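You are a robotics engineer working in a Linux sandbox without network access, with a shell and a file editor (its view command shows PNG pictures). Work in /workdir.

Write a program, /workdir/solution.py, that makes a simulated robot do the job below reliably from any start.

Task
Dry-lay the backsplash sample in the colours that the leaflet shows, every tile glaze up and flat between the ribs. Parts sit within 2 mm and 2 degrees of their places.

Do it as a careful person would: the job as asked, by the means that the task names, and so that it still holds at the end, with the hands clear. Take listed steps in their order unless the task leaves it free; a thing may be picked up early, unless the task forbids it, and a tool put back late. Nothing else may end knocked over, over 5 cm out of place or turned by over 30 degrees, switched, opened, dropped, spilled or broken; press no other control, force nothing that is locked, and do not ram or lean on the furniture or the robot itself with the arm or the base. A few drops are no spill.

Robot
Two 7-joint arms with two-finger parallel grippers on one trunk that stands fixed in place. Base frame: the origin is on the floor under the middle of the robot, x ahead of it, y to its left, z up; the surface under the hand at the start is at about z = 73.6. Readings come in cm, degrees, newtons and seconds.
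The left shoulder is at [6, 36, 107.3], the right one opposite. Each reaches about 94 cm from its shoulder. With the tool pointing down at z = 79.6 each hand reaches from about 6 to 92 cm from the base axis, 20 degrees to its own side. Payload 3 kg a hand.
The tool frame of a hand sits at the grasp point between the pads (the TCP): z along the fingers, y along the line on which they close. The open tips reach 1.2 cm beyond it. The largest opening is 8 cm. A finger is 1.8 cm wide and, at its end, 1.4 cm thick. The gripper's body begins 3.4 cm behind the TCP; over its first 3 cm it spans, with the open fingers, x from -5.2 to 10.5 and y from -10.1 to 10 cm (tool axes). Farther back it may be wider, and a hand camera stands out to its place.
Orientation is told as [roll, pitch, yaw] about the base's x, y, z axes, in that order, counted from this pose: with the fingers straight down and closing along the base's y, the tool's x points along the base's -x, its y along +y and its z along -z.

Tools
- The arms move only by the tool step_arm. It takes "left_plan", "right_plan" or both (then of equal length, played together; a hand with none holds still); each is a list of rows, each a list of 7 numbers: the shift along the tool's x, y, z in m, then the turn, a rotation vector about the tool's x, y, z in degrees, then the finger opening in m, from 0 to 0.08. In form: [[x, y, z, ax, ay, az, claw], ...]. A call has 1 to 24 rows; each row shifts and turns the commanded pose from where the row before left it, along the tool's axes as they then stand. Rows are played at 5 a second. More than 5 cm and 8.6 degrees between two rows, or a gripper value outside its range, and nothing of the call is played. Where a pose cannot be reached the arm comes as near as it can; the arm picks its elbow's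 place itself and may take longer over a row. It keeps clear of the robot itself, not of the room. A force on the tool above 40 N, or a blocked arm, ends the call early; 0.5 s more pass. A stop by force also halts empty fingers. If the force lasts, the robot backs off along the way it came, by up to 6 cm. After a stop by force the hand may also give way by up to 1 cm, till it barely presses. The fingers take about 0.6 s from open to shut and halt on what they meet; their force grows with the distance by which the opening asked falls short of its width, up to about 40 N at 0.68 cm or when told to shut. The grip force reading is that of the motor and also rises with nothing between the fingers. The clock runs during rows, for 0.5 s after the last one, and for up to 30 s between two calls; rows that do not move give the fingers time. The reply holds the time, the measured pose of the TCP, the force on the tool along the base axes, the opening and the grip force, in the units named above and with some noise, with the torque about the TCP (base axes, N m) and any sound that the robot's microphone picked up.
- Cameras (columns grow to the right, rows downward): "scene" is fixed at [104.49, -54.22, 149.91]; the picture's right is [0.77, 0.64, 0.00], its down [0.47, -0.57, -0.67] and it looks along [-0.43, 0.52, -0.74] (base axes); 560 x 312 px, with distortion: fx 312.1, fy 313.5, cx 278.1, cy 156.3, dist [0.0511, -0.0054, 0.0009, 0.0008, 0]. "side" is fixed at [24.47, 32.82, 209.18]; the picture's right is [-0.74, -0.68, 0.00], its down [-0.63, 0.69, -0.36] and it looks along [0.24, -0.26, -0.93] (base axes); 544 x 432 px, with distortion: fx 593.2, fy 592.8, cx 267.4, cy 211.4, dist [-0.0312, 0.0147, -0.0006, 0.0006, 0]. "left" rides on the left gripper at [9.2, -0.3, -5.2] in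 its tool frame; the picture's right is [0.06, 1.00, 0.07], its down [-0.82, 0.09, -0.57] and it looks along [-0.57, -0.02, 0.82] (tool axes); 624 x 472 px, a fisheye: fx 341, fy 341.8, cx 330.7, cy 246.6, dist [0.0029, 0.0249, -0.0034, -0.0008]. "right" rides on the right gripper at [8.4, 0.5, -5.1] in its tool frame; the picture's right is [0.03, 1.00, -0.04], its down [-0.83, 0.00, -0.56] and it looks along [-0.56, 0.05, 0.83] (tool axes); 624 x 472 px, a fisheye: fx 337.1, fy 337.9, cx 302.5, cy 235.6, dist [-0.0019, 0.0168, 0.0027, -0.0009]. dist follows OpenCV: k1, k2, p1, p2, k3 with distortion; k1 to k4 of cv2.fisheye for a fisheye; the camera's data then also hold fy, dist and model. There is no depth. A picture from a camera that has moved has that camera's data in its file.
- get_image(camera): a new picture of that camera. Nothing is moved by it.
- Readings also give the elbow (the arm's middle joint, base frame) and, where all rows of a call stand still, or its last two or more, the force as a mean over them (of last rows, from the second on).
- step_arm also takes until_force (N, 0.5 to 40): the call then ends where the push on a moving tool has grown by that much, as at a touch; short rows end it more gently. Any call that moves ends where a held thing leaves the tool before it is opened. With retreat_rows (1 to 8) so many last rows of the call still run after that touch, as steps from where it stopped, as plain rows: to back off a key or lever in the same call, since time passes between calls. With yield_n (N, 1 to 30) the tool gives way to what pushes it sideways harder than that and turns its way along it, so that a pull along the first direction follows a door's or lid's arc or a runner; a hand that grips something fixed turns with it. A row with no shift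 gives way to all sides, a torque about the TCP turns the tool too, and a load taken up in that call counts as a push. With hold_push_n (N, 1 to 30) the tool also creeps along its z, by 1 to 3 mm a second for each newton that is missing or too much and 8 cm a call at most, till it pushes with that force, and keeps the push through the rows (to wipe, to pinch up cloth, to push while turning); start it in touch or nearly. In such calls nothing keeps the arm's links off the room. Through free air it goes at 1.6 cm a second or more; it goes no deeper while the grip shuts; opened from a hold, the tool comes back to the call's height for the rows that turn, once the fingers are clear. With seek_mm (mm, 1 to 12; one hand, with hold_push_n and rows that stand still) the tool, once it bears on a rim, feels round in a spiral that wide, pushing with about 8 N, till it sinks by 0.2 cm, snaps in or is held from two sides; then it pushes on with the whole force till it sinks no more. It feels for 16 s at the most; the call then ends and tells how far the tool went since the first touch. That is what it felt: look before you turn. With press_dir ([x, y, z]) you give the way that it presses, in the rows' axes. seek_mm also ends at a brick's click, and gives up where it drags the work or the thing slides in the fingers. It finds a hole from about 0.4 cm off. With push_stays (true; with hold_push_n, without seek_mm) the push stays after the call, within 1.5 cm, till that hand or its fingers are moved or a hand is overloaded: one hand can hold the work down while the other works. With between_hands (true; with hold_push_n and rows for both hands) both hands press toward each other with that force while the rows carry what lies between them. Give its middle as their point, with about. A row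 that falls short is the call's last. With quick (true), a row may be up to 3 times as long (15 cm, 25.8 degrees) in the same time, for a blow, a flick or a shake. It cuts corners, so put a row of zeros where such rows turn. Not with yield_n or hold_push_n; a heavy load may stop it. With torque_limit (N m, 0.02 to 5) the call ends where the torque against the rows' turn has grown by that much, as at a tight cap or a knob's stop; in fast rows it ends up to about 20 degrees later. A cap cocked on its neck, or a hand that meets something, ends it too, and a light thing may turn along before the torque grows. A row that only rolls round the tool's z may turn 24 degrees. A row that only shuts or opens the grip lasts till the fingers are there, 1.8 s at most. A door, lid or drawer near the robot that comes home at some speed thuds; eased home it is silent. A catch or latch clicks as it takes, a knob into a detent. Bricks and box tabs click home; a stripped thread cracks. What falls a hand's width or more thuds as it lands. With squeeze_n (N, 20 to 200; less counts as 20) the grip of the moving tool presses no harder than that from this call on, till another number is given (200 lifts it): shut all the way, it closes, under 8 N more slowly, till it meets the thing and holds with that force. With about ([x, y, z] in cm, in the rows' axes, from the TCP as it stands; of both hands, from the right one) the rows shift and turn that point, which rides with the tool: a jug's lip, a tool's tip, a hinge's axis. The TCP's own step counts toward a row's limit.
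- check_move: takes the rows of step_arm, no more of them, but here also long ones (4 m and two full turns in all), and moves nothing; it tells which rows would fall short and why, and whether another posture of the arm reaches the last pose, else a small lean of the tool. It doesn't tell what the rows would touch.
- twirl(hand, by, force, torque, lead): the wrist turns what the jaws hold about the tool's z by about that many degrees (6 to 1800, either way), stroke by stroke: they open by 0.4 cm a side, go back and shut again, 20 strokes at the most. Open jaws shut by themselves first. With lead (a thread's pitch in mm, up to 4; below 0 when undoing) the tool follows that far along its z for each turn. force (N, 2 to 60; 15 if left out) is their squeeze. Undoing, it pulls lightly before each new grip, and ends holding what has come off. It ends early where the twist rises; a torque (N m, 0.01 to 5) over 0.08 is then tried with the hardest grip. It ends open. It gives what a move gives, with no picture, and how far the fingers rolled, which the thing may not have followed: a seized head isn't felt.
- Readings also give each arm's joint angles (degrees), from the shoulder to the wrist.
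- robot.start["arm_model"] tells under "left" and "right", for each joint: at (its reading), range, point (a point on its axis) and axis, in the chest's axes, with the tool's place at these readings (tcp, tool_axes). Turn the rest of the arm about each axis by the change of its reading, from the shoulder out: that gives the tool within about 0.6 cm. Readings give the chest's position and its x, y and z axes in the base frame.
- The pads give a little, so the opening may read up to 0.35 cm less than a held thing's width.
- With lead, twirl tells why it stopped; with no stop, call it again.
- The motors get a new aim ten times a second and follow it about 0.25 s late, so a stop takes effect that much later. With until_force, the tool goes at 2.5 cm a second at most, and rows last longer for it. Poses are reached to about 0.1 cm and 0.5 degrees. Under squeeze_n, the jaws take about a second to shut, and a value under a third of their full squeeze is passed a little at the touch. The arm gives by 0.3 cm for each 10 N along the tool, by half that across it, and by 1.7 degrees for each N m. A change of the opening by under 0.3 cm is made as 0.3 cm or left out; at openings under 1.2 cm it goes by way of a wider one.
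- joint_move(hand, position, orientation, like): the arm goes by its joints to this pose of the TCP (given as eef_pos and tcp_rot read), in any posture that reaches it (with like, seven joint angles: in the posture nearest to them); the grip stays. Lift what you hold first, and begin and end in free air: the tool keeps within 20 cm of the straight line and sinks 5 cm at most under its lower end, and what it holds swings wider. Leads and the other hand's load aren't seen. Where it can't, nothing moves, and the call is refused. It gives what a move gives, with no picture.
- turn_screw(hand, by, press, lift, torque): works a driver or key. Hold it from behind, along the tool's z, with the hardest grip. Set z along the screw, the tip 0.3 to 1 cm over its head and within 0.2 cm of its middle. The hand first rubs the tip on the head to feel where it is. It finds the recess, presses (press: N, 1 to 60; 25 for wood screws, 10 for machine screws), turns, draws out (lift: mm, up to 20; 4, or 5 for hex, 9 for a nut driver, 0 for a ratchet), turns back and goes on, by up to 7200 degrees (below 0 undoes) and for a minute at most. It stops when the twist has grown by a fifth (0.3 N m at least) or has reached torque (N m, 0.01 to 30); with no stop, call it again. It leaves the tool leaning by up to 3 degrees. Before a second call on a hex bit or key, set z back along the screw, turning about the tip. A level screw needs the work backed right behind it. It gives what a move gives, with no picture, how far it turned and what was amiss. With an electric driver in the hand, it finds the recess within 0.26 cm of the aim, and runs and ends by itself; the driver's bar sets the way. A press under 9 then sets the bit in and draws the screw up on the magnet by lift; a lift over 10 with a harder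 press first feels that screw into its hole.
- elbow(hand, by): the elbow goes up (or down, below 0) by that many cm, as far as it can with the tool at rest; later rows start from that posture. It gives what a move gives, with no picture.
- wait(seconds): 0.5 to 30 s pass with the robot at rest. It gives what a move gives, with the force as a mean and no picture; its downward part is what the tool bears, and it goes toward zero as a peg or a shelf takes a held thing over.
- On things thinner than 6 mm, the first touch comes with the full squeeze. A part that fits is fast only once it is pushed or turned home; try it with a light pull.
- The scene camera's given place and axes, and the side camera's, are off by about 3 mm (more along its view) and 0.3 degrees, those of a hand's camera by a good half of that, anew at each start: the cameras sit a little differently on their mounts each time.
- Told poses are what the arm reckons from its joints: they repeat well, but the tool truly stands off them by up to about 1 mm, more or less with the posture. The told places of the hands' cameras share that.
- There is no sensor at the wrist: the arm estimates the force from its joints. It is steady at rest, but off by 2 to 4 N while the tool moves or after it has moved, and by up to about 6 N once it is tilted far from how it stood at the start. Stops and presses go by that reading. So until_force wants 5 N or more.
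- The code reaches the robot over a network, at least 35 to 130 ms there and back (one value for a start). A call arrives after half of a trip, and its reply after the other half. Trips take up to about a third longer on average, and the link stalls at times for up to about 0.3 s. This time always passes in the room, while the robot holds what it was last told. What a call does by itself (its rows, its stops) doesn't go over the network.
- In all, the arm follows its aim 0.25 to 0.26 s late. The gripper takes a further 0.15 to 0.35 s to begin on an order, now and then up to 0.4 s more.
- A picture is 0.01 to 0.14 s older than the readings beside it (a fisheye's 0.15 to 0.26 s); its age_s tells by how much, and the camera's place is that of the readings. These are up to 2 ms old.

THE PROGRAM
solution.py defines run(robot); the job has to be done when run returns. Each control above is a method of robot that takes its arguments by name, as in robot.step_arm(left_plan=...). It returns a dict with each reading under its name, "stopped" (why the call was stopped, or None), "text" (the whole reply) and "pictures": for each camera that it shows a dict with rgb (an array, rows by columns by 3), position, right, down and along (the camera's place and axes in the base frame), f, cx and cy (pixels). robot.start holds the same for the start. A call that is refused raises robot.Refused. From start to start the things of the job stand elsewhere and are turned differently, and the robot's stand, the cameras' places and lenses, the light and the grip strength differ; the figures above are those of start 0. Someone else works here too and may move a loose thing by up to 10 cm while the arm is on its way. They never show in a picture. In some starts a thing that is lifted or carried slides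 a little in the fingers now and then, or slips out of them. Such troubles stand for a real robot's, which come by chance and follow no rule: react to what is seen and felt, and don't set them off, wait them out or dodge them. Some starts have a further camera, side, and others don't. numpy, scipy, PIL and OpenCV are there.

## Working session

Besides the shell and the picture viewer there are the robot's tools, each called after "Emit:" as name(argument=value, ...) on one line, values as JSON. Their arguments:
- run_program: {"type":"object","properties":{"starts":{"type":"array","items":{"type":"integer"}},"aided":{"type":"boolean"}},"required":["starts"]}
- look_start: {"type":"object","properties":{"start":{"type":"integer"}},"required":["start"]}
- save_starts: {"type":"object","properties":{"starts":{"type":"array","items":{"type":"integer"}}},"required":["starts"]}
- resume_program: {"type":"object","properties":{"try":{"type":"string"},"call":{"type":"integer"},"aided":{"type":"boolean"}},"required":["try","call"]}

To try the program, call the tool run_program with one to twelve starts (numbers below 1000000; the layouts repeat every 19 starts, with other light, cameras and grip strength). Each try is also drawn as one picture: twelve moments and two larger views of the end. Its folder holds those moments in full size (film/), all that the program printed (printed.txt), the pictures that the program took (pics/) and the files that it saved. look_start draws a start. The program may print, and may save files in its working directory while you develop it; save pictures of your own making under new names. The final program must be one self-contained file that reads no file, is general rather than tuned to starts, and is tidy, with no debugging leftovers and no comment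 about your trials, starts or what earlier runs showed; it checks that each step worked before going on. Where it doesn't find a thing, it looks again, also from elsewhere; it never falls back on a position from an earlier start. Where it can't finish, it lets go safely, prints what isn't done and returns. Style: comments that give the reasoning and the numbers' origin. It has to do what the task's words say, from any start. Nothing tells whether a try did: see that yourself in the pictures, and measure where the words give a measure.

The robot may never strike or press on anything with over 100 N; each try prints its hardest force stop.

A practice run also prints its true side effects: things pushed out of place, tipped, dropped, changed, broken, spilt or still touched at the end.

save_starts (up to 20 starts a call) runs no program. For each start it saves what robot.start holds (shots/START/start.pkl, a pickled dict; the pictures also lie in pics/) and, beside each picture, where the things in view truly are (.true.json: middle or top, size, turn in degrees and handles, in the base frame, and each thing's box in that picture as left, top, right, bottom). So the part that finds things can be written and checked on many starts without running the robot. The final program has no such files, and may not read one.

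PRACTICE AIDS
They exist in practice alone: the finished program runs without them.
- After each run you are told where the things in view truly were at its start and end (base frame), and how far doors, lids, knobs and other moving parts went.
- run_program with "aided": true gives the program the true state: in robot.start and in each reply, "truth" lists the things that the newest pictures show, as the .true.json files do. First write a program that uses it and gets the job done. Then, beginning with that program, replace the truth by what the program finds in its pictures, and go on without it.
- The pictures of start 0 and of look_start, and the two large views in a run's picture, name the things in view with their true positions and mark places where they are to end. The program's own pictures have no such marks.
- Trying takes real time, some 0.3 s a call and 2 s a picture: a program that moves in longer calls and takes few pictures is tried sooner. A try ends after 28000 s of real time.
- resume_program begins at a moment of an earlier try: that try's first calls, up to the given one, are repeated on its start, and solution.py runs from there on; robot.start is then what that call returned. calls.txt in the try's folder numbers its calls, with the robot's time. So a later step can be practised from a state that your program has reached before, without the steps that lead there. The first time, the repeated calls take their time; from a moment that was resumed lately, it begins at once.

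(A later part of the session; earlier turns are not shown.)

```bash
cd /workdir; cat src/c_vision.py src/d_finding.py
```

```text
# ------------------------------------------------- fitting models to edges
class View:
    """A picture of a hand's fisheye camera."""

    def __init__(self, picture, mount, hand):
        self.rgb = np.asarray(picture['rgb'], np.float32)
        axes = np.array([picture['right'], picture['down'], picture['along']], float).T
        self.told = Pose(picture['position'], Rotation.from_matrix(axes).as_matrix())
        self.mount = mount     # the told pose's error; shared with the arm, which refines it
        self.hand = hand       # boxes of the hand, which hide what is behind them
        self.focal = np.array([picture['f'], picture['fy']], float)
        self.centre = np.array([picture['cx'], picture['cy']], float)
        self.lens = [*np.array(picture['dist'], float)[::-1], 1.0]

    @property
    def camera(self):
        return self.told.nudged(self.mount)

    def project(self, points, camera=None):
        q = (camera or self.camera).local(points)
        off = np.hypot(q[..., 0], q[..., 1]) + 1e-9
        angle = np.minimum(np.arctan2(off, q[..., 2]), 1.5)
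        radius = angle * np.polyval(self.lens, angle ** 2)
        return q[..., :2] * (radius / off)[..., None] * self.focal + self.centre

    def sample(self, pixels):
        pixels = pixels.astype(np.float32)
        return cv2.remap(self.rgb, pixels[..., 0], pixels[..., 1], cv2.INTER_LINEAR,
                         borderMode=cv2.BORDER_REPLICATE)

    def sees(self, points, others=()):
        """Whether points lie in the picture, short of its black corners, and are not hidden."""
        pixels, eye = self.project(points), self.camera.p
        size = np.array(self.rgb.shape[1::-1])
        seen = ((pixels > 6) & (pixels < size - 7)).all(-1)
        seen &= np.linalg.norm((pixels - self.centre) / self.focal, axis=-1) < 0.98
        for box in self.hand:
            seen &= np.isinf(box.entry(eye, points, 0.2))
        short = points + 0.2 * unit(eye - points)      # what a point lies on doesn't hide it
        for box in others:
            seen &= np.isinf(box.entry(eye, short, 0.08))
        return seen

    def overlooks(self, tile):
        """Whether a tile is in view from 40 degrees up; from lower, its height and gloss mislead."""
        return unit(self.camera.p - tile.pose.p)[2] > 0.64 and self.sees(tile.corners()).any()

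    def tints(self, grid):
        return tint(self.sample(self.project(grid)))


class Marks:
    """The steps in one picture that may be a model's edges.

    Each edge point gets a profile across the edge, averaged over 0.6 cm along
    it, and keeps that profile's four best steps within `reach`.
    """

    def __init__(self, view, model, others, reach):
        pose, eye = model.pose, view.camera.p
        points, along, change = model.edges(pose.local(eye))
        ends = pose.place(points[:, None] + along[:, None] * np.linspace(-0.3, 0.3, 7)[:, None])
        seen = view.sees(ends[:, ::3], others).all(1)
        self.view, self.points, self.along = view, points[seen], along[seen]
        line = view.project(ends[seen])
        self.pixels = line[:, 3]
        self.normals = unit(line[:, 6] - line[:, 0]) @ [[0, 1], [-1, 0]]
        self.zoom = view.focal[0] / np.linalg.norm(ends[seen, 3] - eye, axis=1)    # pixels per cm
        self.offsets = self.strength = np.zeros((0, 4))
        if seen.any():
            self.find_steps(line, change[seen], reach * self.zoom + 2)

    def find_steps(self, line, change, reach):
        last = np.ceil(reach.max()) + 4
        across = np.arange(-last, last + 0.1, 0.5)
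        pixels = line[:, :, None] + self.normals[:, None, None] * across[:, None]
        rgb = self.view.sample(pixels.reshape(len(line), -1, 2)).reshape(len(line), 7, -1, 3).mean(1)
        slope = gaussian_filter1d(rgb, 1.6, axis=1, order=1)
        # A change of hue counts more than one of brightness, which glints and shadows also make.
        slope += 1.5 * (slope - slope.mean(2, keepdims=True))
        step = np.linalg.norm(slope, axis=2)
        before, after = np.roll(step, 1, 1), np.roll(step, -1, 1)
        peak = (step > before) & (step >= after) & (abs(across) < reach[:, None])
        place = across + 0.25 * (after - before) / np.maximum(2 * step - before - after, 1e-6)
        contrast = step / (gaussian_filter1d(rgb.mean(2), 5, axis=1) + 20)
        weights = np.array([1, 2, 2])
        met = unit(gaussian_filter1d(tint(rgb), 2.5, axis=1, order=1) * weights)
        alike = ramp((met * unit(change * weights)[:, None]).sum(2), -0.1, 0.4)
        strength = peak * alike * np.tanh(np.maximum(contrast - 0.012, 0) / 0.06)    # grain makes 0.01
        best = np.argsort(-strength, 1)[:, :4]
        self.offsets = np.take_along_axis(np.where(peak, place, 1e3), best, 1)
        self.strength = np.take_along_axis(strength, best, 1)

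    def shift(self, pose, scale=1.0, camera=None):
        """How many pixels each edge point moves across its edge for another pose."""
        pixels = self.view.project(pose.place(self.points * scale), camera)
        return ((pixels - self.pixels) * self.normals).sum(1)


def align(marks, shifts, x, spread, reach):
    """Find the parameters x with which shifts(x) puts the edge points on marked steps.

    Each point is shared softly among its steps, within a window that narrows
    from `reach` to a third of it, so that the points agree on one pose and
    stray steps drop out.  `spread` is how far x is expected to lie from zero.
    Returns x, its covariance and for each point how well it sits on a step.
    """
    offsets, strength, zoom = (np.concatenate([getattr(m, name) for m in marks])
                               for name in ('offsets', 'strength', 'zoom'))
    now = shifts(x)
    slopes = np.array([(shifts(x + 1e-3 * e) - now) / 1e-3 for e in np.eye(len(x))]).T
    prior, move = np.diag(1 / np.square(spread)), np.zeros(len(x))
    for window in np.geomspace(reach / 2, reach / 6, 8):
        miss = offsets - (now + slopes @ move)[:, None]
        width = np.maximum(window * zoom, 0.8)[:, None]
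        share = strength ** 2 * np.exp(-0.5 * (miss / width) ** 2)
        share /= share.sum(1, keepdims=True) + 0.15
        # Points of one edge err together, so none counts for better than a pixel.
        share /= np.maximum(width / 2, 1) ** 2
        firmness = slopes.T @ (slopes * share.sum(1)[:, None]) + prior
        move += np.linalg.solve(firmness, slopes.T @ (share * miss).sum(1) - prior @ (x + move))
    miss = offsets - (now + slopes @ move)[:, None]
    near = ramp(abs(miss) / np.maximum(0.05 * zoom, 1.0)[:, None], 2, 1)
    return x + move, np.linalg.inv(firmness), (ramp(strength, 0, 0.35) * near).max(1)


@dataclass
class Fit:
    model: object
    support: float             # share of the edge points in view that sit on a step
    count: int                 # number of edge points in view
    covariance: np.ndarray

    def __lt__(self, other):
        return self.support < other.support


def fit(model, views, others, spread, reach):
    """Move a tile or the board, which lies within about `reach`, onto its edges."""
    start, x = model.pose, np.zeros(6)
    for window in np.geomspace(reach, 0.1, 3 if reach > 0.3 else 2):
        marks = [Marks(view, model, others, window) for view in views]
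        x, covariance, sits = align(
            marks, lambda y: np.concatenate([m.shift(start.nudged(y)) for m in marks]), x, spread, window)
        model = model.moved(start.nudged(x))
    # A narrow tile's short ends count as much as its long sides, which any stripe would match.
    lengthwise = np.concatenate([abs(m.along[:, 0]) > 0.5 for m in marks])
    support = np.mean([sits[use].sum() / max(use.sum(), 3) for use in (lengthwise, ~lengthwise)])
    return Fit(model, support, len(sits), covariance)


def calibrate(board, views):
    """Fit the board's pose and scale and the error of the camera's mount to one arm's views.

    The mount's error (about 0.3 cm and 0.3 degrees) turns with the hand while
    the board stays, so views from several sides tell them apart.  Only their
    heights can't be told apart: the board's is kept as it was felt.
    """
    mount, start, x = views[0].mount, board, np.zeros(13)
    spread = [1, 1, 0.005, 0.05, 0.05, 2, 0.03] + [0.3] * 6
    for window in (0.9, 0.5, 0.25, 0.12, 0.1):
        marks = [Marks(view, board, (), window) for view in views]
        stretch = start.scale / board.scale
        x, _, sits = align(marks, lambda y: np.concatenate(
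            [m.shift(start.pose.nudged(y), stretch * (1 + y[6]), m.view.told.nudged(y[7:])) for m in marks]),
            x, spread, window)
        board = Board(start.pose.nudged(x), start.scale * (1 + x[6]), start.laid)
        mount[:] = x[7:]
    return board, sits.sum() / max(len(sits), 100)


# -------------------------------------------------------- finding the board
def detail(image, fine, coarse):
    """What is left of an image between two blurs, which are given in cells."""
    image = image.astype(np.float32)
    return cv2.GaussianBlur(image, (0, 0), fine) - cv2.GaussianBlur(image, (0, 0), coarse)


def peak(scores):
    index = np.unravel_index(scores.argmax(), scores.shape)
    return scores[index], index


def sight_board(view, height):
    """The board as it would lie with its floor at this height, or None if it doesn't show.

    The ribs make thin dark lines; their pattern is matched at every place,
    turn and size in the picture as seen from above.
    """
    cell, half = 0.4, 56
    grid = lattice((-30, -60), (60, 60), cell) + [*view.camera.p[:2], height + RIB_HEIGHT / 2]
    lines = np.clip(-detail(view.tints(grid)[..., 0], 0.7, 2), -0.06, 0.06) * view.sees(grid)

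    def match(yaw, scale):
        pattern = np.zeros((2 * half + 1,) * 2, np.uint8)
        ends = np.array(rib_lines()) @ turn(z=yaw)[:2, :2].T * scale / cell + half
        cv2.polylines(pattern, np.int32(ends[..., ::-1] * 16), False, 255, 1, cv2.LINE_AA, 4)
        scores = cv2.matchTemplate(lines, detail(pattern, 0.7, 2), cv2.TM_CCORR_NORMED)
        return (*peak(scores), yaw, scale)

    _, _, yaw, scale = max(match(a, s) for a in range(-42, 43, 3) for s in np.arange(0.88, 1.13, 0.04))
    score, (row, column), yaw, scale = max(
        match(yaw + a / 2, scale + s / 100) for a in range(-3, 4) for s in range(-2, 3))
    if score < 0.3:            # the board scores about 0.55, wood grain under 0.2
        return None
    return Board(Pose(grid[row + half, column + half], turn(z=yaw)).at_height(height), scale, {})


def board_at(sightings, height):
    """Each (eye, board) slid along its line of sight to this height: their mean and spread."""
    shares = [(eye[2] - height) / (eye[2] - board.pose.p[2]) for eye, board in sightings]
    slid = np.array([[*(eye + k * (board.pose.p - eye)), board.pose.yaw, k * board.scale]
                     for k, (eye, board) in zip(shares, sightings)])
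    *middle, yaw, scale = slid.mean(0)
    return Board(Pose(middle, turn(z=yaw)), scale, {}), np.linalg.norm(slid[:, :2].std(0))


# ------------------------------------------------------ reading the leaflet
def leaflet_plane(views, board):
    """The plane behind the board in which two views show the same print.

    Its x runs up the sheet from the table, its z out of the print.
    """
    grid = lattice((3, -15), (21, 15), 0.15)

    def plane(x):
        ahead, slope, yaw = x
        return board.pose @ Pose([ahead, 0, -SLAB[2] - BASE[2]], turn(z=yaw) @ turn(y=-slope))

    def unlike(x):
        one, other = (detail(view.tints(plane(x).place(grid))[..., 0], 1.5, 12) for view in views)
        return -np.corrcoef(one.ravel(), other.ravel())[0, 1]

    start = np.array(min(itertools.product(range(18, 42, 2), [60], (-12, 0, 12)), key=unlike), float)
    steps = np.vstack([np.zeros(3), np.diag([1, 4, 4])])
    return plane(minimize(unlike, start, method='Nelder-Mead',
                          options={'initial_simplex': start + steps, 'xatol': 0.03}).x)


def read_panel(view, sheet):
    """Find the drawing "from above" on the sheet: each pocket's colour and the sheet as a box.

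    The drawing is the place and size at which every pocket of the board's
    pattern is filled with a colour that its shape comes in.
    """
    cell = 0.1
    grid = lattice((0, -32), (30, 32), cell)
    tints, seen = view.tints(sheet.place(grid)), view.sees(sheet.place(grid))
    paper = np.median(view.tints(sheet.place(lattice((3, -15), (21, 15), 0.5))), (0, 1))
    tints += TINT['white'] - paper
    maps = {colour: np.float32(likeness(tints, colour) * seen) for colour in CELLS}
    # Printed white is a shade darker than the paper, so bare paper doesn't pass for it.
    maps['white'] = np.float32(ramp(tints[..., 0], -0.1, 0.1) * seen)
    best = (0,)
    for size in np.geomspace(0.25, 0.45, 24):          # of the drawing against the board
        reach = int(3 * PITCH * size / cell) + 1
        fills = []
        for pocket in POCKETS:
            corners = np.round(pocket_corners(pocket, 0.8) * size / cell).astype(int)
            row, column = corners.mean(0).astype(int) + reach
            rows, columns = np.subtract(seen.shape, 2 * reach)
            fills.append({colour: cv2.blur(maps[colour], tuple(np.ptp(corners, axis=0)[::-1]))
                          [row:row + rows, column:column + columns]
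                          for colour in CELLS if CELLS[colour] == pocket[2:4]})
        score, at = peak(np.mean([np.max(list(fill.values()), 0) for fill in fills], 0))
        if score > best[0]:
            best = (score, size, grid[at[0] + reach, at[1] + reach],
                    [max((fill[colour][at], colour) for colour in fill) for fill in fills])
    _, size, middle, fills = best
    if min(fills)[0] < 0.5:
        return None
    # The drawing is in the right corner of a sheet that is 3.3 times as wide.
    width = 6 * PITCH * size
    box = span_box(sheet, (0, middle[1] - 0.7 * width, -3), (2.5 * width, middle[1] + 2.7 * width, 0))
    return {pocket: colour for pocket, (_, colour) in zip(POCKETS, fills)}, box


# -------------------------------------------------------- finding the tiles
# How far a tile may be from a first guess: x, y, z and the turns about them.
FLAT = (0.6, 0.6, 0.04, 0.2, 0.2, 6)
LEANING = (0.6, 0.6, 0.1, 2, 1.5, 6)
GRIPPED = (0.4, 0.1, 0.03, 0.3, 0.3, 1)
HELD = (0.05, 0.03, 0.03, 0.3, 0.7, 0.3)
CLEAR = 0.88                   # nine tiles in ten have this support, and stray edges don't reach it


def plank_tint(view, board):
    """The plank's tint in this picture, from the plank itself and from the empty pockets."""
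    plank = board.plank
    grid = plank.pose.place(lattice(-plank.half[:2], plank.half[:2], 1.0) + plank.half[2] * UP)
    on_board = (abs(board.pose.local(grid))[..., :2] < np.array(SLAB[:2]) / 2 * board.scale).all(-1)
    tints = view.tints(grid) - on_board[..., None] * np.array(TINT['board'])
    seen = view.sees(grid, board.laid_tiles())
    return np.median(tints[seen] if seen.sum() > 60 else tint(view.rgb).reshape(-1, 3), 0)


def shows_colour(tile, views, board, others):
    """The share of a tile's top that has its colour, each spot taken where it glints least."""
    grid = tile.pose.place(lattice(0.4 - tile.half[:2], tile.half[:2] - 0.4, 0.6) + tile.half[2] * UP)
    tints = np.array([view.tints(grid) - plank_tint(view, board) for view in views])
    seen = np.array([view.sees(grid, others) for view in views])
    dullest = np.where(seen, tints[..., 0], np.inf).argmin(0)
    like = likeness(np.take_along_axis(tints, dullest[None, ..., None], 0)[0], tile.top_colour)
    return like[seen.any(0)].sum() / max(seen.any(0).sum(), like.size / 2)


def resting(tile, solids, margin):
    """The tile let down on the solids: on the plane over them that is lowest under its middle.

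    What reaches under it by less than `margin` doesn't bear it.
    """
    level = Pose(tile.pose.p, turn(z=tile.pose.yaw))
    points = lattice(margin - tile.half[:2], tile.half[:2] - margin, 0.2).reshape(-1, 3)
    under = heights(solids, level.place(points), 0.04)
    *slope, height = linprog(UP, -(points + UP), -under, bounds=(None, None)).x
    lean = turn(*np.degrees(np.arctan([slope[1], -slope[0]])))
    return tile.moved(level.at_height(height) @ Pose(R=lean) @ Pose(tile.half[2] * UP))


def locate(guess, views, solids):
    """Fit a roughly placed tile as it would rest on the solids.

    A side shows as two parallel edges and the fit may settle on the wrong one,
    and a tile may hang on something by a mere corner.  So a poor fit is tried
    again with a wider foot and from each side of the best one so far.
    """
    solids = [box for box in solids if box.distance(guess.pose.p) < guess.half[0] + 5]

    def attempt(tile, shift, margin):
        tile = tile.moved(tile.pose @ Pose([*shift, 0]))
        for foot, reach in ((margin, 0.7), (margin / 3, 0.35)):
            tile = resting(tile.moved(tile.pose @ Pose(-tile.half[2] * UP)), solids, foot)
            found = fit(tile, views, solids, FLAT if tile.pose.tilt < 0.5 else LEANING, reach)
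            tile = found.model
        return found

    best = attempt(guess, (0, 0), 0.4)
    if guess.pose.tilt > 3:
        best = max(fit(guess, views, solids, LEANING, 0.3), best)
    for step in (0.6, 1.5, 0.6):
        centre = best.model
        for shift, margin in [((0, 0), -0.4)] + [(step * way, 0.15) for way in SIDEWAYS]:
            if best.support < CLEAR:
                best = max(best, attempt(centre, shift, margin))
        if best.support < 0.25:
            break
    return best


def patches(like, half, cell):
    """Rectangles in a map that are high inside and low all round: (score, row and column, yaw)."""
    near, yaws = lattice((-9, -9), (9, 9), cell), np.arange(0, 180, 5)
    cells = lattice((0, 0), np.subtract(like.shape, 1) * cell, cell)
    scores = []
    for yaw in yaws:
        out = (abs(near @ turn(z=yaw)) - half)[..., :2].max(-1)
        inside, ring = out < 0, (out > 0.1) & (out < 0.9)
        scores.append(cv2.filter2D(like, -1, inside / inside.sum() - ring / ring.sum()))
    scores = np.array(scores)
    for _ in range(7):
        score, (index, row, column) = peak(scores)
        if score < 0.22:       # a tile in plain view scores over 0.6
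            return
        yield score, (row, column), yaws[index]
        patch = Pose(cells[row, column], turn(z=yaws[index]))
        scores[:, (abs(patch.local(cells)) < 1.4 * half)[..., :2].all(-1)] = 0


def tile_guesses(views, board, colours, known, tumbled):
    """Tiles for the places where a patch of their shape has their glaze's colour, or the clay's.

    The pictures are laid on the surface in which the tiles' tops would lie.
    That is smoothed, as a tile bridges the steps under it.
    """
    cell = 0.3
    grid = board.pose.place(lattice((-33, -57), (30, 57), cell))
    grid[..., 2] = cv2.GaussianBlur(heights(board.solids() + known, grid), (0, 0), 0.8 / cell) + THICK
    tints = np.array([view.tints(grid) - plank_tint(view, board) for view in views])
    seen = np.array([view.sees(grid) for view in views])
    guesses = []
    for colour in colours:
        like = likeness(tints, 'clay' if tumbled else colour)
        for layer, view in zip(like, views):
            # Where a known tile shows this colour, there's no telling if another lies on it.
            beyond = grid + 8 * unit(grid - view.camera.p)
            for tile in board.laid_tiles() + known:
                if tumbled or tile.colour == colour:
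                    layer[np.isfinite(tile.entry(view.camera.p, beyond, 0.2))] *= 0.4
        like = np.float32((like * seen).sum(0) / np.maximum(seen.sum(0), 1))
        for score, at, yaw in patches(like, board.tile(colour, Pose()).half, cell):
            for face, more in (('back', 0), ('side', 0), ('side', 180)) if tumbled else (('glaze', 0),):
                pose = Pose(grid[at] - THICK / 2 * UP, board.pose.R @ turn(z=yaw + more))
                guesses.append((score, board.tile(colour, pose, face)))
    return [tile for _, tile in sorted(guesses, key=lambda guess: -guess[0])]


def find_tiles(views, board, missing, known, least, tumbled=False):
    """Loose tiles, up to the `missing` number of each colour, apart from the `known` ones.

    A guess counts if its edges have the `least` support and nearly all its top
    has the right colour; shadows and glints fall short in one or the other.
    """
    scores, tiles = {}, []
    for guess in tile_guesses(views, board, missing, known, tumbled) if missing else ():
        if sum(tile.colour == guess.colour and scores[tile] > CLEAR for tile in tiles) == missing[guess.colour]:
            continue
        beside = known + [tile for tile in tiles if tile.distance(guess.pose.p) > 0.5]
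        close = sorted((view for view in views if view.overlooks(guess)),
                       key=lambda view: guess.distance(view.camera.p))[:3]
        if not close:
            continue
        found = locate(guess, close, board.solids(each_rib=True) + beside)
        if found.support > least and found.count > (35 if tumbled else 20):
            share = shows_colour(found.model, views, board, board.laid_tiles() + beside)
            if share > 0.8:
                scores[found.model] = found.support * share
        tiles = []
        for tile in sorted(scores, key=scores.get, reverse=True):
            if (sum(other.colour == tile.colour for other in tiles) < missing[tile.colour]
                    and all(other.distance(tile.pose.p) > 0.2 for other in board.laid_tiles() + known + tiles)):
                tiles.append(tile)
    return tiles
```

```bash
cd /workdir; cat src/e_arm.py src/f_planning.py
```

```text
# ----------------------------------------------------------------- the arms
class Setback(Exception):
    """A step did not work; the hand is made free and the step is planned anew."""


TOUCH = 6      # the lightest touch that stands out of the force reading's 2 to 4 N of error
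GUARD = 9      # ends a move near things when it meets what it should not
UPRIGHT = [0, 0, 0, 120, 0, 60, 0]     # joint angles with the elbow straight over the arm


class Arm:
    def __init__(self, robot, name):
        self.robot, self.name = robot, name
        self.side = 1 if name == 'left' else -1
        model = robot.start['arm_model'][name]
        self.shoulder = np.add(robot.start['chest position'], model['point'][0])
        self.middle = np.mean(model['range'][-1]) * self.side      # of the wrist's turn
        self.mount = np.zeros(6)       # error of the camera's told pose
        self.offset = np.zeros(3)      # makes both arms agree on where the board is
        self.read(robot.start)
        self.aim, self.opening = self.pose, min(self.gap, OPEN)

    def read(self, reply):
        angles = Rotation.from_euler('xyz', reply[self.name + '_tcp_rot'], degrees=True)
        self.pose = Pose(reply[self.name + '_eef_pos'] + self.offset, angles.as_matrix() @ DOWN)
        self.gap = reply[self.name + '_finger_gap']
        self.wound_up = abs(reply[self.name + '_joint angles'][2]) > 40

    def rebase(self, shift):
        self.offset = self.offset + shift
        self.pose, self.aim = self.pose.shifted(shift), self.aim.shifted(shift)

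    def bearing(self, point):
        x, y, _ = point - self.shoulder
        return np.degrees(np.arctan2(y, x))

    def twist(self, pose):
        """The wrist's turn, counted from the middle of its range: the yaw less the arm's bearing."""
        return (pose.yaw - self.bearing(pose.p) - self.middle + 180) % 360 - 180

    def strain(self, pose):
        """Least, and 0, with the camera on the robot's side and a little outward."""
        return abs(self.twist(pose) - 25 * self.side) / 100

    def slack(self, pose):
        """How much farther than this pose the arm could stretch.

        By the arm model the wrist lies 20.7 cm behind the TCP and 8.8 cm off
        the tool's axis, and at most 71.9 cm from the shoulder.
        """
        if abs(self.twist(pose)) > 150:        # the joint goes 164 degrees either way
            return -np.inf
        x, y, z = pose.local(self.shoulder)
        return 71.9 - np.hypot(np.hypot(x, y) - 8.8, z + 20.7)

    def nearest(self, pose):
        """The pose, drawn level toward the shoulder until it is well in reach."""
        inward = unit((self.shoulder - pose.p) * [1, 1, 0])
        return next((pose.shifted(k * inward) for k in range(40) if self.slack(pose.shifted(k * inward)) > 2), pose)

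    def way(self, start, goal, step):
        """Poses up to the goal, at most `step` cm and 8 degrees apart."""
        yaw = self.twist(goal) + self.bearing(goal.p) - self.twist(start) - self.bearing(start.p)
        lean = turn_vector(start.R.T @ turn(z=-yaw) @ goal.R)
        shift = goal.p - start.p
        count = int(max(np.linalg.norm(shift) / step, (abs(yaw) + np.linalg.norm(lean)) / 8)) + 1
        return [Pose(start.p + t * shift, turn(z=t * yaw) @ start.R @ turn(*t * lean))
                for t in np.arange(1, count + 1) / count]

    def move(self, *goals, step=4.0, opening=None, rest=2, **options):
        """Go through the goals and stand for `rest` rows.  Returns why it was stopped, if it was."""
        self.opening = self.opening if opening is None else opening
        poses = [self.aim]
        for goal in goals:
            poses += self.way(poses[-1], goal, step)
        rows = []
        for pose in poses[1:] + poses[-1:] * rest:
            change = self.aim.inverse() @ pose
            row = np.r_[change.p.round(2), turn_vector(change.R).round(1)]
            self.aim = self.aim.nudged(row)
            rows.append(np.r_[row[:3] / 100, row[3:], self.opening / 100].tolist())
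        for first in range(0, len(rows), 24):
            try:
                reply = self.robot.step_arm(**{self.name + '_plan': rows[first:first + 24]}, **options)
            except self.robot.Refused as refusal:
                self.aim = self.pose
                raise Setback(f'a move was refused: {refusal}') from refusal
            self.read(reply)
            if reply['stopped']:
                break
        # After a stop, or a row that fell short, the robot goes on from where the tool is.
        if reply['stopped'] or np.linalg.norm(self.aim.p - self.pose.p) > 1:
            self.aim = self.pose
        return reply['stopped']

    def correct(self, goal):
        """Take out the last millimetre that friction in the joints leaves after a move."""
        for _ in range(3):
            error = self.pose.inverse() @ goal
            if np.linalg.norm(error.p * [1, 1, 0.5]) < 0.045 and np.linalg.norm(turn_vector(error.R)) < 0.45:
                break
            self.aim = self.pose
            self.move(goal, rest=1)

    def unwind(self):
        """Put the elbow back up.

        It wanders each time the hand passes near the shoulder, which changes
        the tool's error and in the end runs a joint to its stop.
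        """
        angles = Rotation.from_matrix(self.pose.R @ DOWN).as_euler('xyz', degrees=True)
        with suppress(self.robot.Refused):
            self.read(self.robot.joint_move(hand=self.name, position=(self.pose.p - self.offset).tolist(),
                                            orientation=angles.tolist(), like=UPRIGHT))
            self.aim = self.pose

    def set_fingers(self, opening):
        self.move(opening=min(opening, OPEN), rest=1)

    def feel(self, goal):
        """Creep toward the goal.  Returns whether something was touched on the way."""
        return bool(self.move(goal, step=0.1, rest=0, until_force=TOUCH))

    def look(self):
        picture = self.robot.get_image(camera=self.name)['pictures'][self.name]
        view = View(picture, self.mount, hand_boxes(self.pose, self.gap))
        view.told = view.told.shifted(self.offset)
        return view


# ----------------------------------------------------------------- planning
# The fingertips take a tile by its top 0.3 cm only.  When they come down on
# the neighbours, its underside is then 0.2 cm down between the ribs.
GRIP_DEPTH = 0.3
PLAY = 0.3                     # the fingers come down this much wider than the tile
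SLACK = 0.7                    # an arm stays this far short of its full stretch
TIPPED = Pose(R=turn(x=30))    # a border tile on its side falls over from 28 degrees on


def turns_of(tile):
    """The turns about its z that leave a tile looking the same."""
    return [Pose(R=turn(z=yaw)) for yaw in range(0, 360, 90 if tile.half[0] == tile.half[1] else 180)]


def holds_of(tile, square_on):
    """Poses of the tool in a tile's axes in which it grips the tile, each with a cost.

    Only a grip that is square on will do for laying.  A leaning hand reaches
    farther and clears the leaflet, as long as one fingertip stays over the
    plank while the other still gets below the tile's edge.
    """
    offsets = [x for x in np.arange(-3, 4) * 0.8 if abs(x) < tile.half[0] - 1.3]
    ways = itertools.product((0, 0.24, -0.24, 0.46, -0.46), range(-28, 29, 7), offsets)
    for (stagger, pitch, offset), turned in itertools.product([(0, 0, 0)] if square_on else ways, turns_of(tile)):
        roll = np.degrees(np.arctan(stagger / (2 * tile.half[1])))
        depth = GRIP_DEPTH + 0.42 * abs(stagger) - 0.8 * abs(np.sin(np.radians(pitch)))
        tips = Pose([offset, 0, tile.half[2] - depth], turn(x=roll) @ turn(y=pitch) @ DOWN)
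        yield abs(offset) + 6 * abs(stagger) + abs(pitch) / 6, turned @ tips @ Pose(-TIP * UP)


@dataclass
class Grip:
    arm: Arm
    tile: Tile
    hold: Pose


class Scene:
    """What is known of the table, and what the arms can do on it."""

    def __init__(self, arms):
        self.arms, self.board = arms, None
        self.fixtures, self.loose = [], []     # the leaflet; the tiles that are not laid yet
        self.margin = 0.1      # room beside the fingers: twice the error of a close look

    def solids(self, but=None, each_rib=False):
        return self.board.solids(each_rib) + self.fixtures + [t for t in self.loose if t is not but]

    def fallen(self, tile):
        """Whether a loose tile lies on the board or on another tile."""
        return tile.pose.p[2] > self.board.pose.p[2] - 0.3

    def clear(self, tool, gap, solids):
        points = tool.place(hand_points(gap, self.margin))
        return all(box.distance(points).min() > 0.02 for box in solids)

    def laying_pose(self, arm, pocket, tile, hold):
        """Where the tool stands when the tile that it holds lies in the pocket."""
        seat = self.board.seat(pocket)
        return min((seat @ turned @ hold for turned in turns_of(tile)), key=arm.strain)

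    def layers(self, pocket):
        """The arms that reach this pocket, the nearer first."""
        tool = self.board.seat(pocket) @ Pose(2 * UP)
        slack = {arm: arm.slack(Pose(tool.p, DOWN)) for arm in self.arms}
        return sorted((arm for arm in self.arms if slack[arm] > SLACK), key=lambda arm: -slack[arm])

    def grips(self, tile, arms, square_on, solids):
        """The grips on a tile that are in reach and have room, best first."""
        options = []
        for cost, hold in holds_of(tile, square_on):
            tool = tile.pose @ hold
            for arm in arms:
                if arm.slack(tool) > SLACK and tool.tilt < 35:
                    options.append((cost + arm.strain(tool) + 1.5 / arm.slack(tool), arm, hold))
        solids = [box for box in solids if box.distance(tile.pose.p) < 16]
        for cost, arm, hold in sorted(options, key=lambda option: option[0]):
            if self.clear(tile.pose @ hold, 2 * tile.half[1] + PLAY, solids):
                yield cost, Grip(arm, tile, hold)

    def laying_grip(self, tile, pocket, solids):
        """The best grip with which this tile goes straight to the pocket: (cost, grip) or None."""
        way = np.linalg.norm(self.board.seat(pocket).p - tile.pose.p)
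        return next(((cost + way / 10, grip) for cost, grip in self.grips(tile, self.layers(pocket), True, solids)
                     if grip.arm.slack(self.laying_pose(grip.arm, pocket, tile, grip.hold)) > SLACK), None)

    def free_place(self, grip, pocket):
        """A pose on the table before the plank from which the tile can go on to the pocket.

        A tile that is held on its side is tipped there toward its back.
        """
        board, tile = self.board, grip.tile
        flat, solids = board.tile(tile.colour, Pose()), self.solids(but=tile)
        lean = TIPPED if tile.face == 'side' else Pose()
        front = (BASE_AHEAD - BASE[0] / 2) * board.scale - flat.half[1] - 3
        table = -(SLAB[2] + BASE[2]) * board.scale
        spots = [board.pose @ Pose([x, y, table], turn(z=90)) @ turned for x in (front, front - 6)
                 for y in range(-30, 31, 3) for turned in turns_of(tile)]

        def cost(spot):
            turning = abs(grip.arm.twist(spot @ grip.hold) - grip.arm.twist(tile.pose @ grip.hold))
            return (np.linalg.norm(spot.p - tile.pose.p) + np.linalg.norm(spot.p - board.seat(pocket).p)
                    + turning / 10)

        for spot in sorted(spots, key=cost):
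            place = (spot @ lean).shifted(abs(lean.R[2]) @ tile.half * UP)
            tool = place @ grip.hold
            if (grip.arm.slack(tool) > 3 * SLACK
                    and all(t.distance(place.p) > tile.half[0] + 3 for t in self.loose if t is not tile)
                    and self.clear(tool, 2 * tile.half[1] + PLAY, solids)
                    and self.laying_grip(flat.moved(spot.shifted(flat.half[2] * UP)), pocket, solids)):
                return place
        return None

    def pressing_poses(self, tile):
        """Arms and poses with the shut fingertips on a tile's middle, the most upright first."""
        top = tile.pose.place(tile.half[2] * UP)
        corners = lattice((-FINGER_WIDTH / 2, -FINGER_THICK), (FINGER_WIDTH / 2, FINGER_THICK), 2) + TIP * UP
        for lean, yaw in itertools.product(range(0, 36, 5), (0, -90, -180)):
            for arm in sorted(self.arms, key=lambda arm: np.linalg.norm(top - arm.shoulder)):
                R = turn(z=arm.bearing(top)) @ turn(y=-lean) @ turn(z=yaw * arm.side) @ DOWN
                tips = corners.reshape(-1, 3) @ R.T
                depth = tips @ tile.pose.R[:, 2]
                yield arm, Pose(top - tips[depth < depth.min() + 0.1].mean(0), R)

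    def slid(self, tile, way):
        """The tile as it would lie after each centimetre of a slide.

        The slide ends before a side meets something, and before more than a
        quarter of the tile stands out over an edge.
        """
        ground, solids = self.solids(but=tile), self.solids(but=tile, each_rib=True)
        rim, normals = outline(tile.half, 0.25, 0)
        front = rim[normals @ tile.pose.R.T @ way > 0.1] - tile.half[2] * UP
        core = tile.pose.place(outline(tile.half * 0.5, 2, 0)[0])
        level = heights(ground, core).min()
        for length in range(1, 15):
            near = [box for box in solids if box.distance(tile.pose.p) < tile.half[0] + 3]
            climb = max(0, -way @ tile.pose.R[:, 2]) * UP
            ahead = tile.pose.place(front) + np.linspace(0.2, 1, 5)[:, None, None] * (way + climb)
            if ((heights(near, ahead, 0.15) > ahead[..., 2] + 0.25).any()
                    or heights(ground, core + length * way).min() < level - 0.1):
                return
            tile = resting(tile.moved(tile.pose.shifted(way)), near, 0.15)
            yield tile

    def slides(self, tile, longest):
        """The slides that a fingertip can make, the shortest first: (arm, tool, the tile afterwards)."""
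        solids = self.solids(but=tile)
        presses = [(arm, tool) for arm, tool in self.pressing_poses(tile)
                   if arm.slack(tool) > SLACK and self.clear(tool, 0, solids)]
        courses = [self.slid(tile, turn(z=angle)[:, 0]) for angle in self.board.pose.yaw + np.arange(0, 360, 22.5)]
        for ends in itertools.islice(itertools.zip_longest(*courses), longest if presses else 0):
            for after in filter(None, ends):
                for arm, tool in presses:
                    end = tool.shifted(after.pose.p - tile.pose.p)
                    if arm.slack(end) > SLACK and self.clear(end, 0, solids):
                        yield arm, tool, after
                        break

    def plan(self, tiles, pocket, may_lay=True):
        """The next thing to do to get one of these tiles to the pocket.

        Laying it at once is best.  Next best is a short slide that gives the
        fingers room or brings it in reach, then carrying it to the table
        between both arms, and last a slide after which that can be done.
        """
        def fetch(tile, solids):
            for cost, grip in itertools.islice(self.grips(tile, self.arms, False, solids), 12):
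                if self.free_place(grip, pocket):
                    return cost, grip
            return None

        def lay(tile, solids):
            return self.laying_grip(tile, pocket, solids)

        for kind, test, longest in (('lay', lay, 5), ('fetch', fetch, 15))[0 if may_lay else 1:]:
            options = list(filter(None, (test(tile, self.solids(but=tile)) for tile in tiles)))
            if options:
                return kind, min(options, key=lambda option: option[0])[1:]
            # A pressed tile may catch on a rib, so on the board a slide is the last resort.
            for tile in (tile for tile in tiles if kind == 'fetch' or not self.fallen(tile)):
                solids = self.solids(but=tile)
                for arm, tool, after in self.slides(tile, longest):
                    shift = after.pose.p - tile.pose.p
                    # A slide may fall a little short, so it has to serve 0.4 cm before its end too.
                    if test(after, solids) and test(after.moved(after.pose.shifted(-0.4 * unit(shift))), solids):
                        options.append((np.linalg.norm(shift), arm, tile, tool, shift))
                        break
            if options:
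                return 'slide', min(options, key=lambda option: option[0])[1:]
        return None, ()
```

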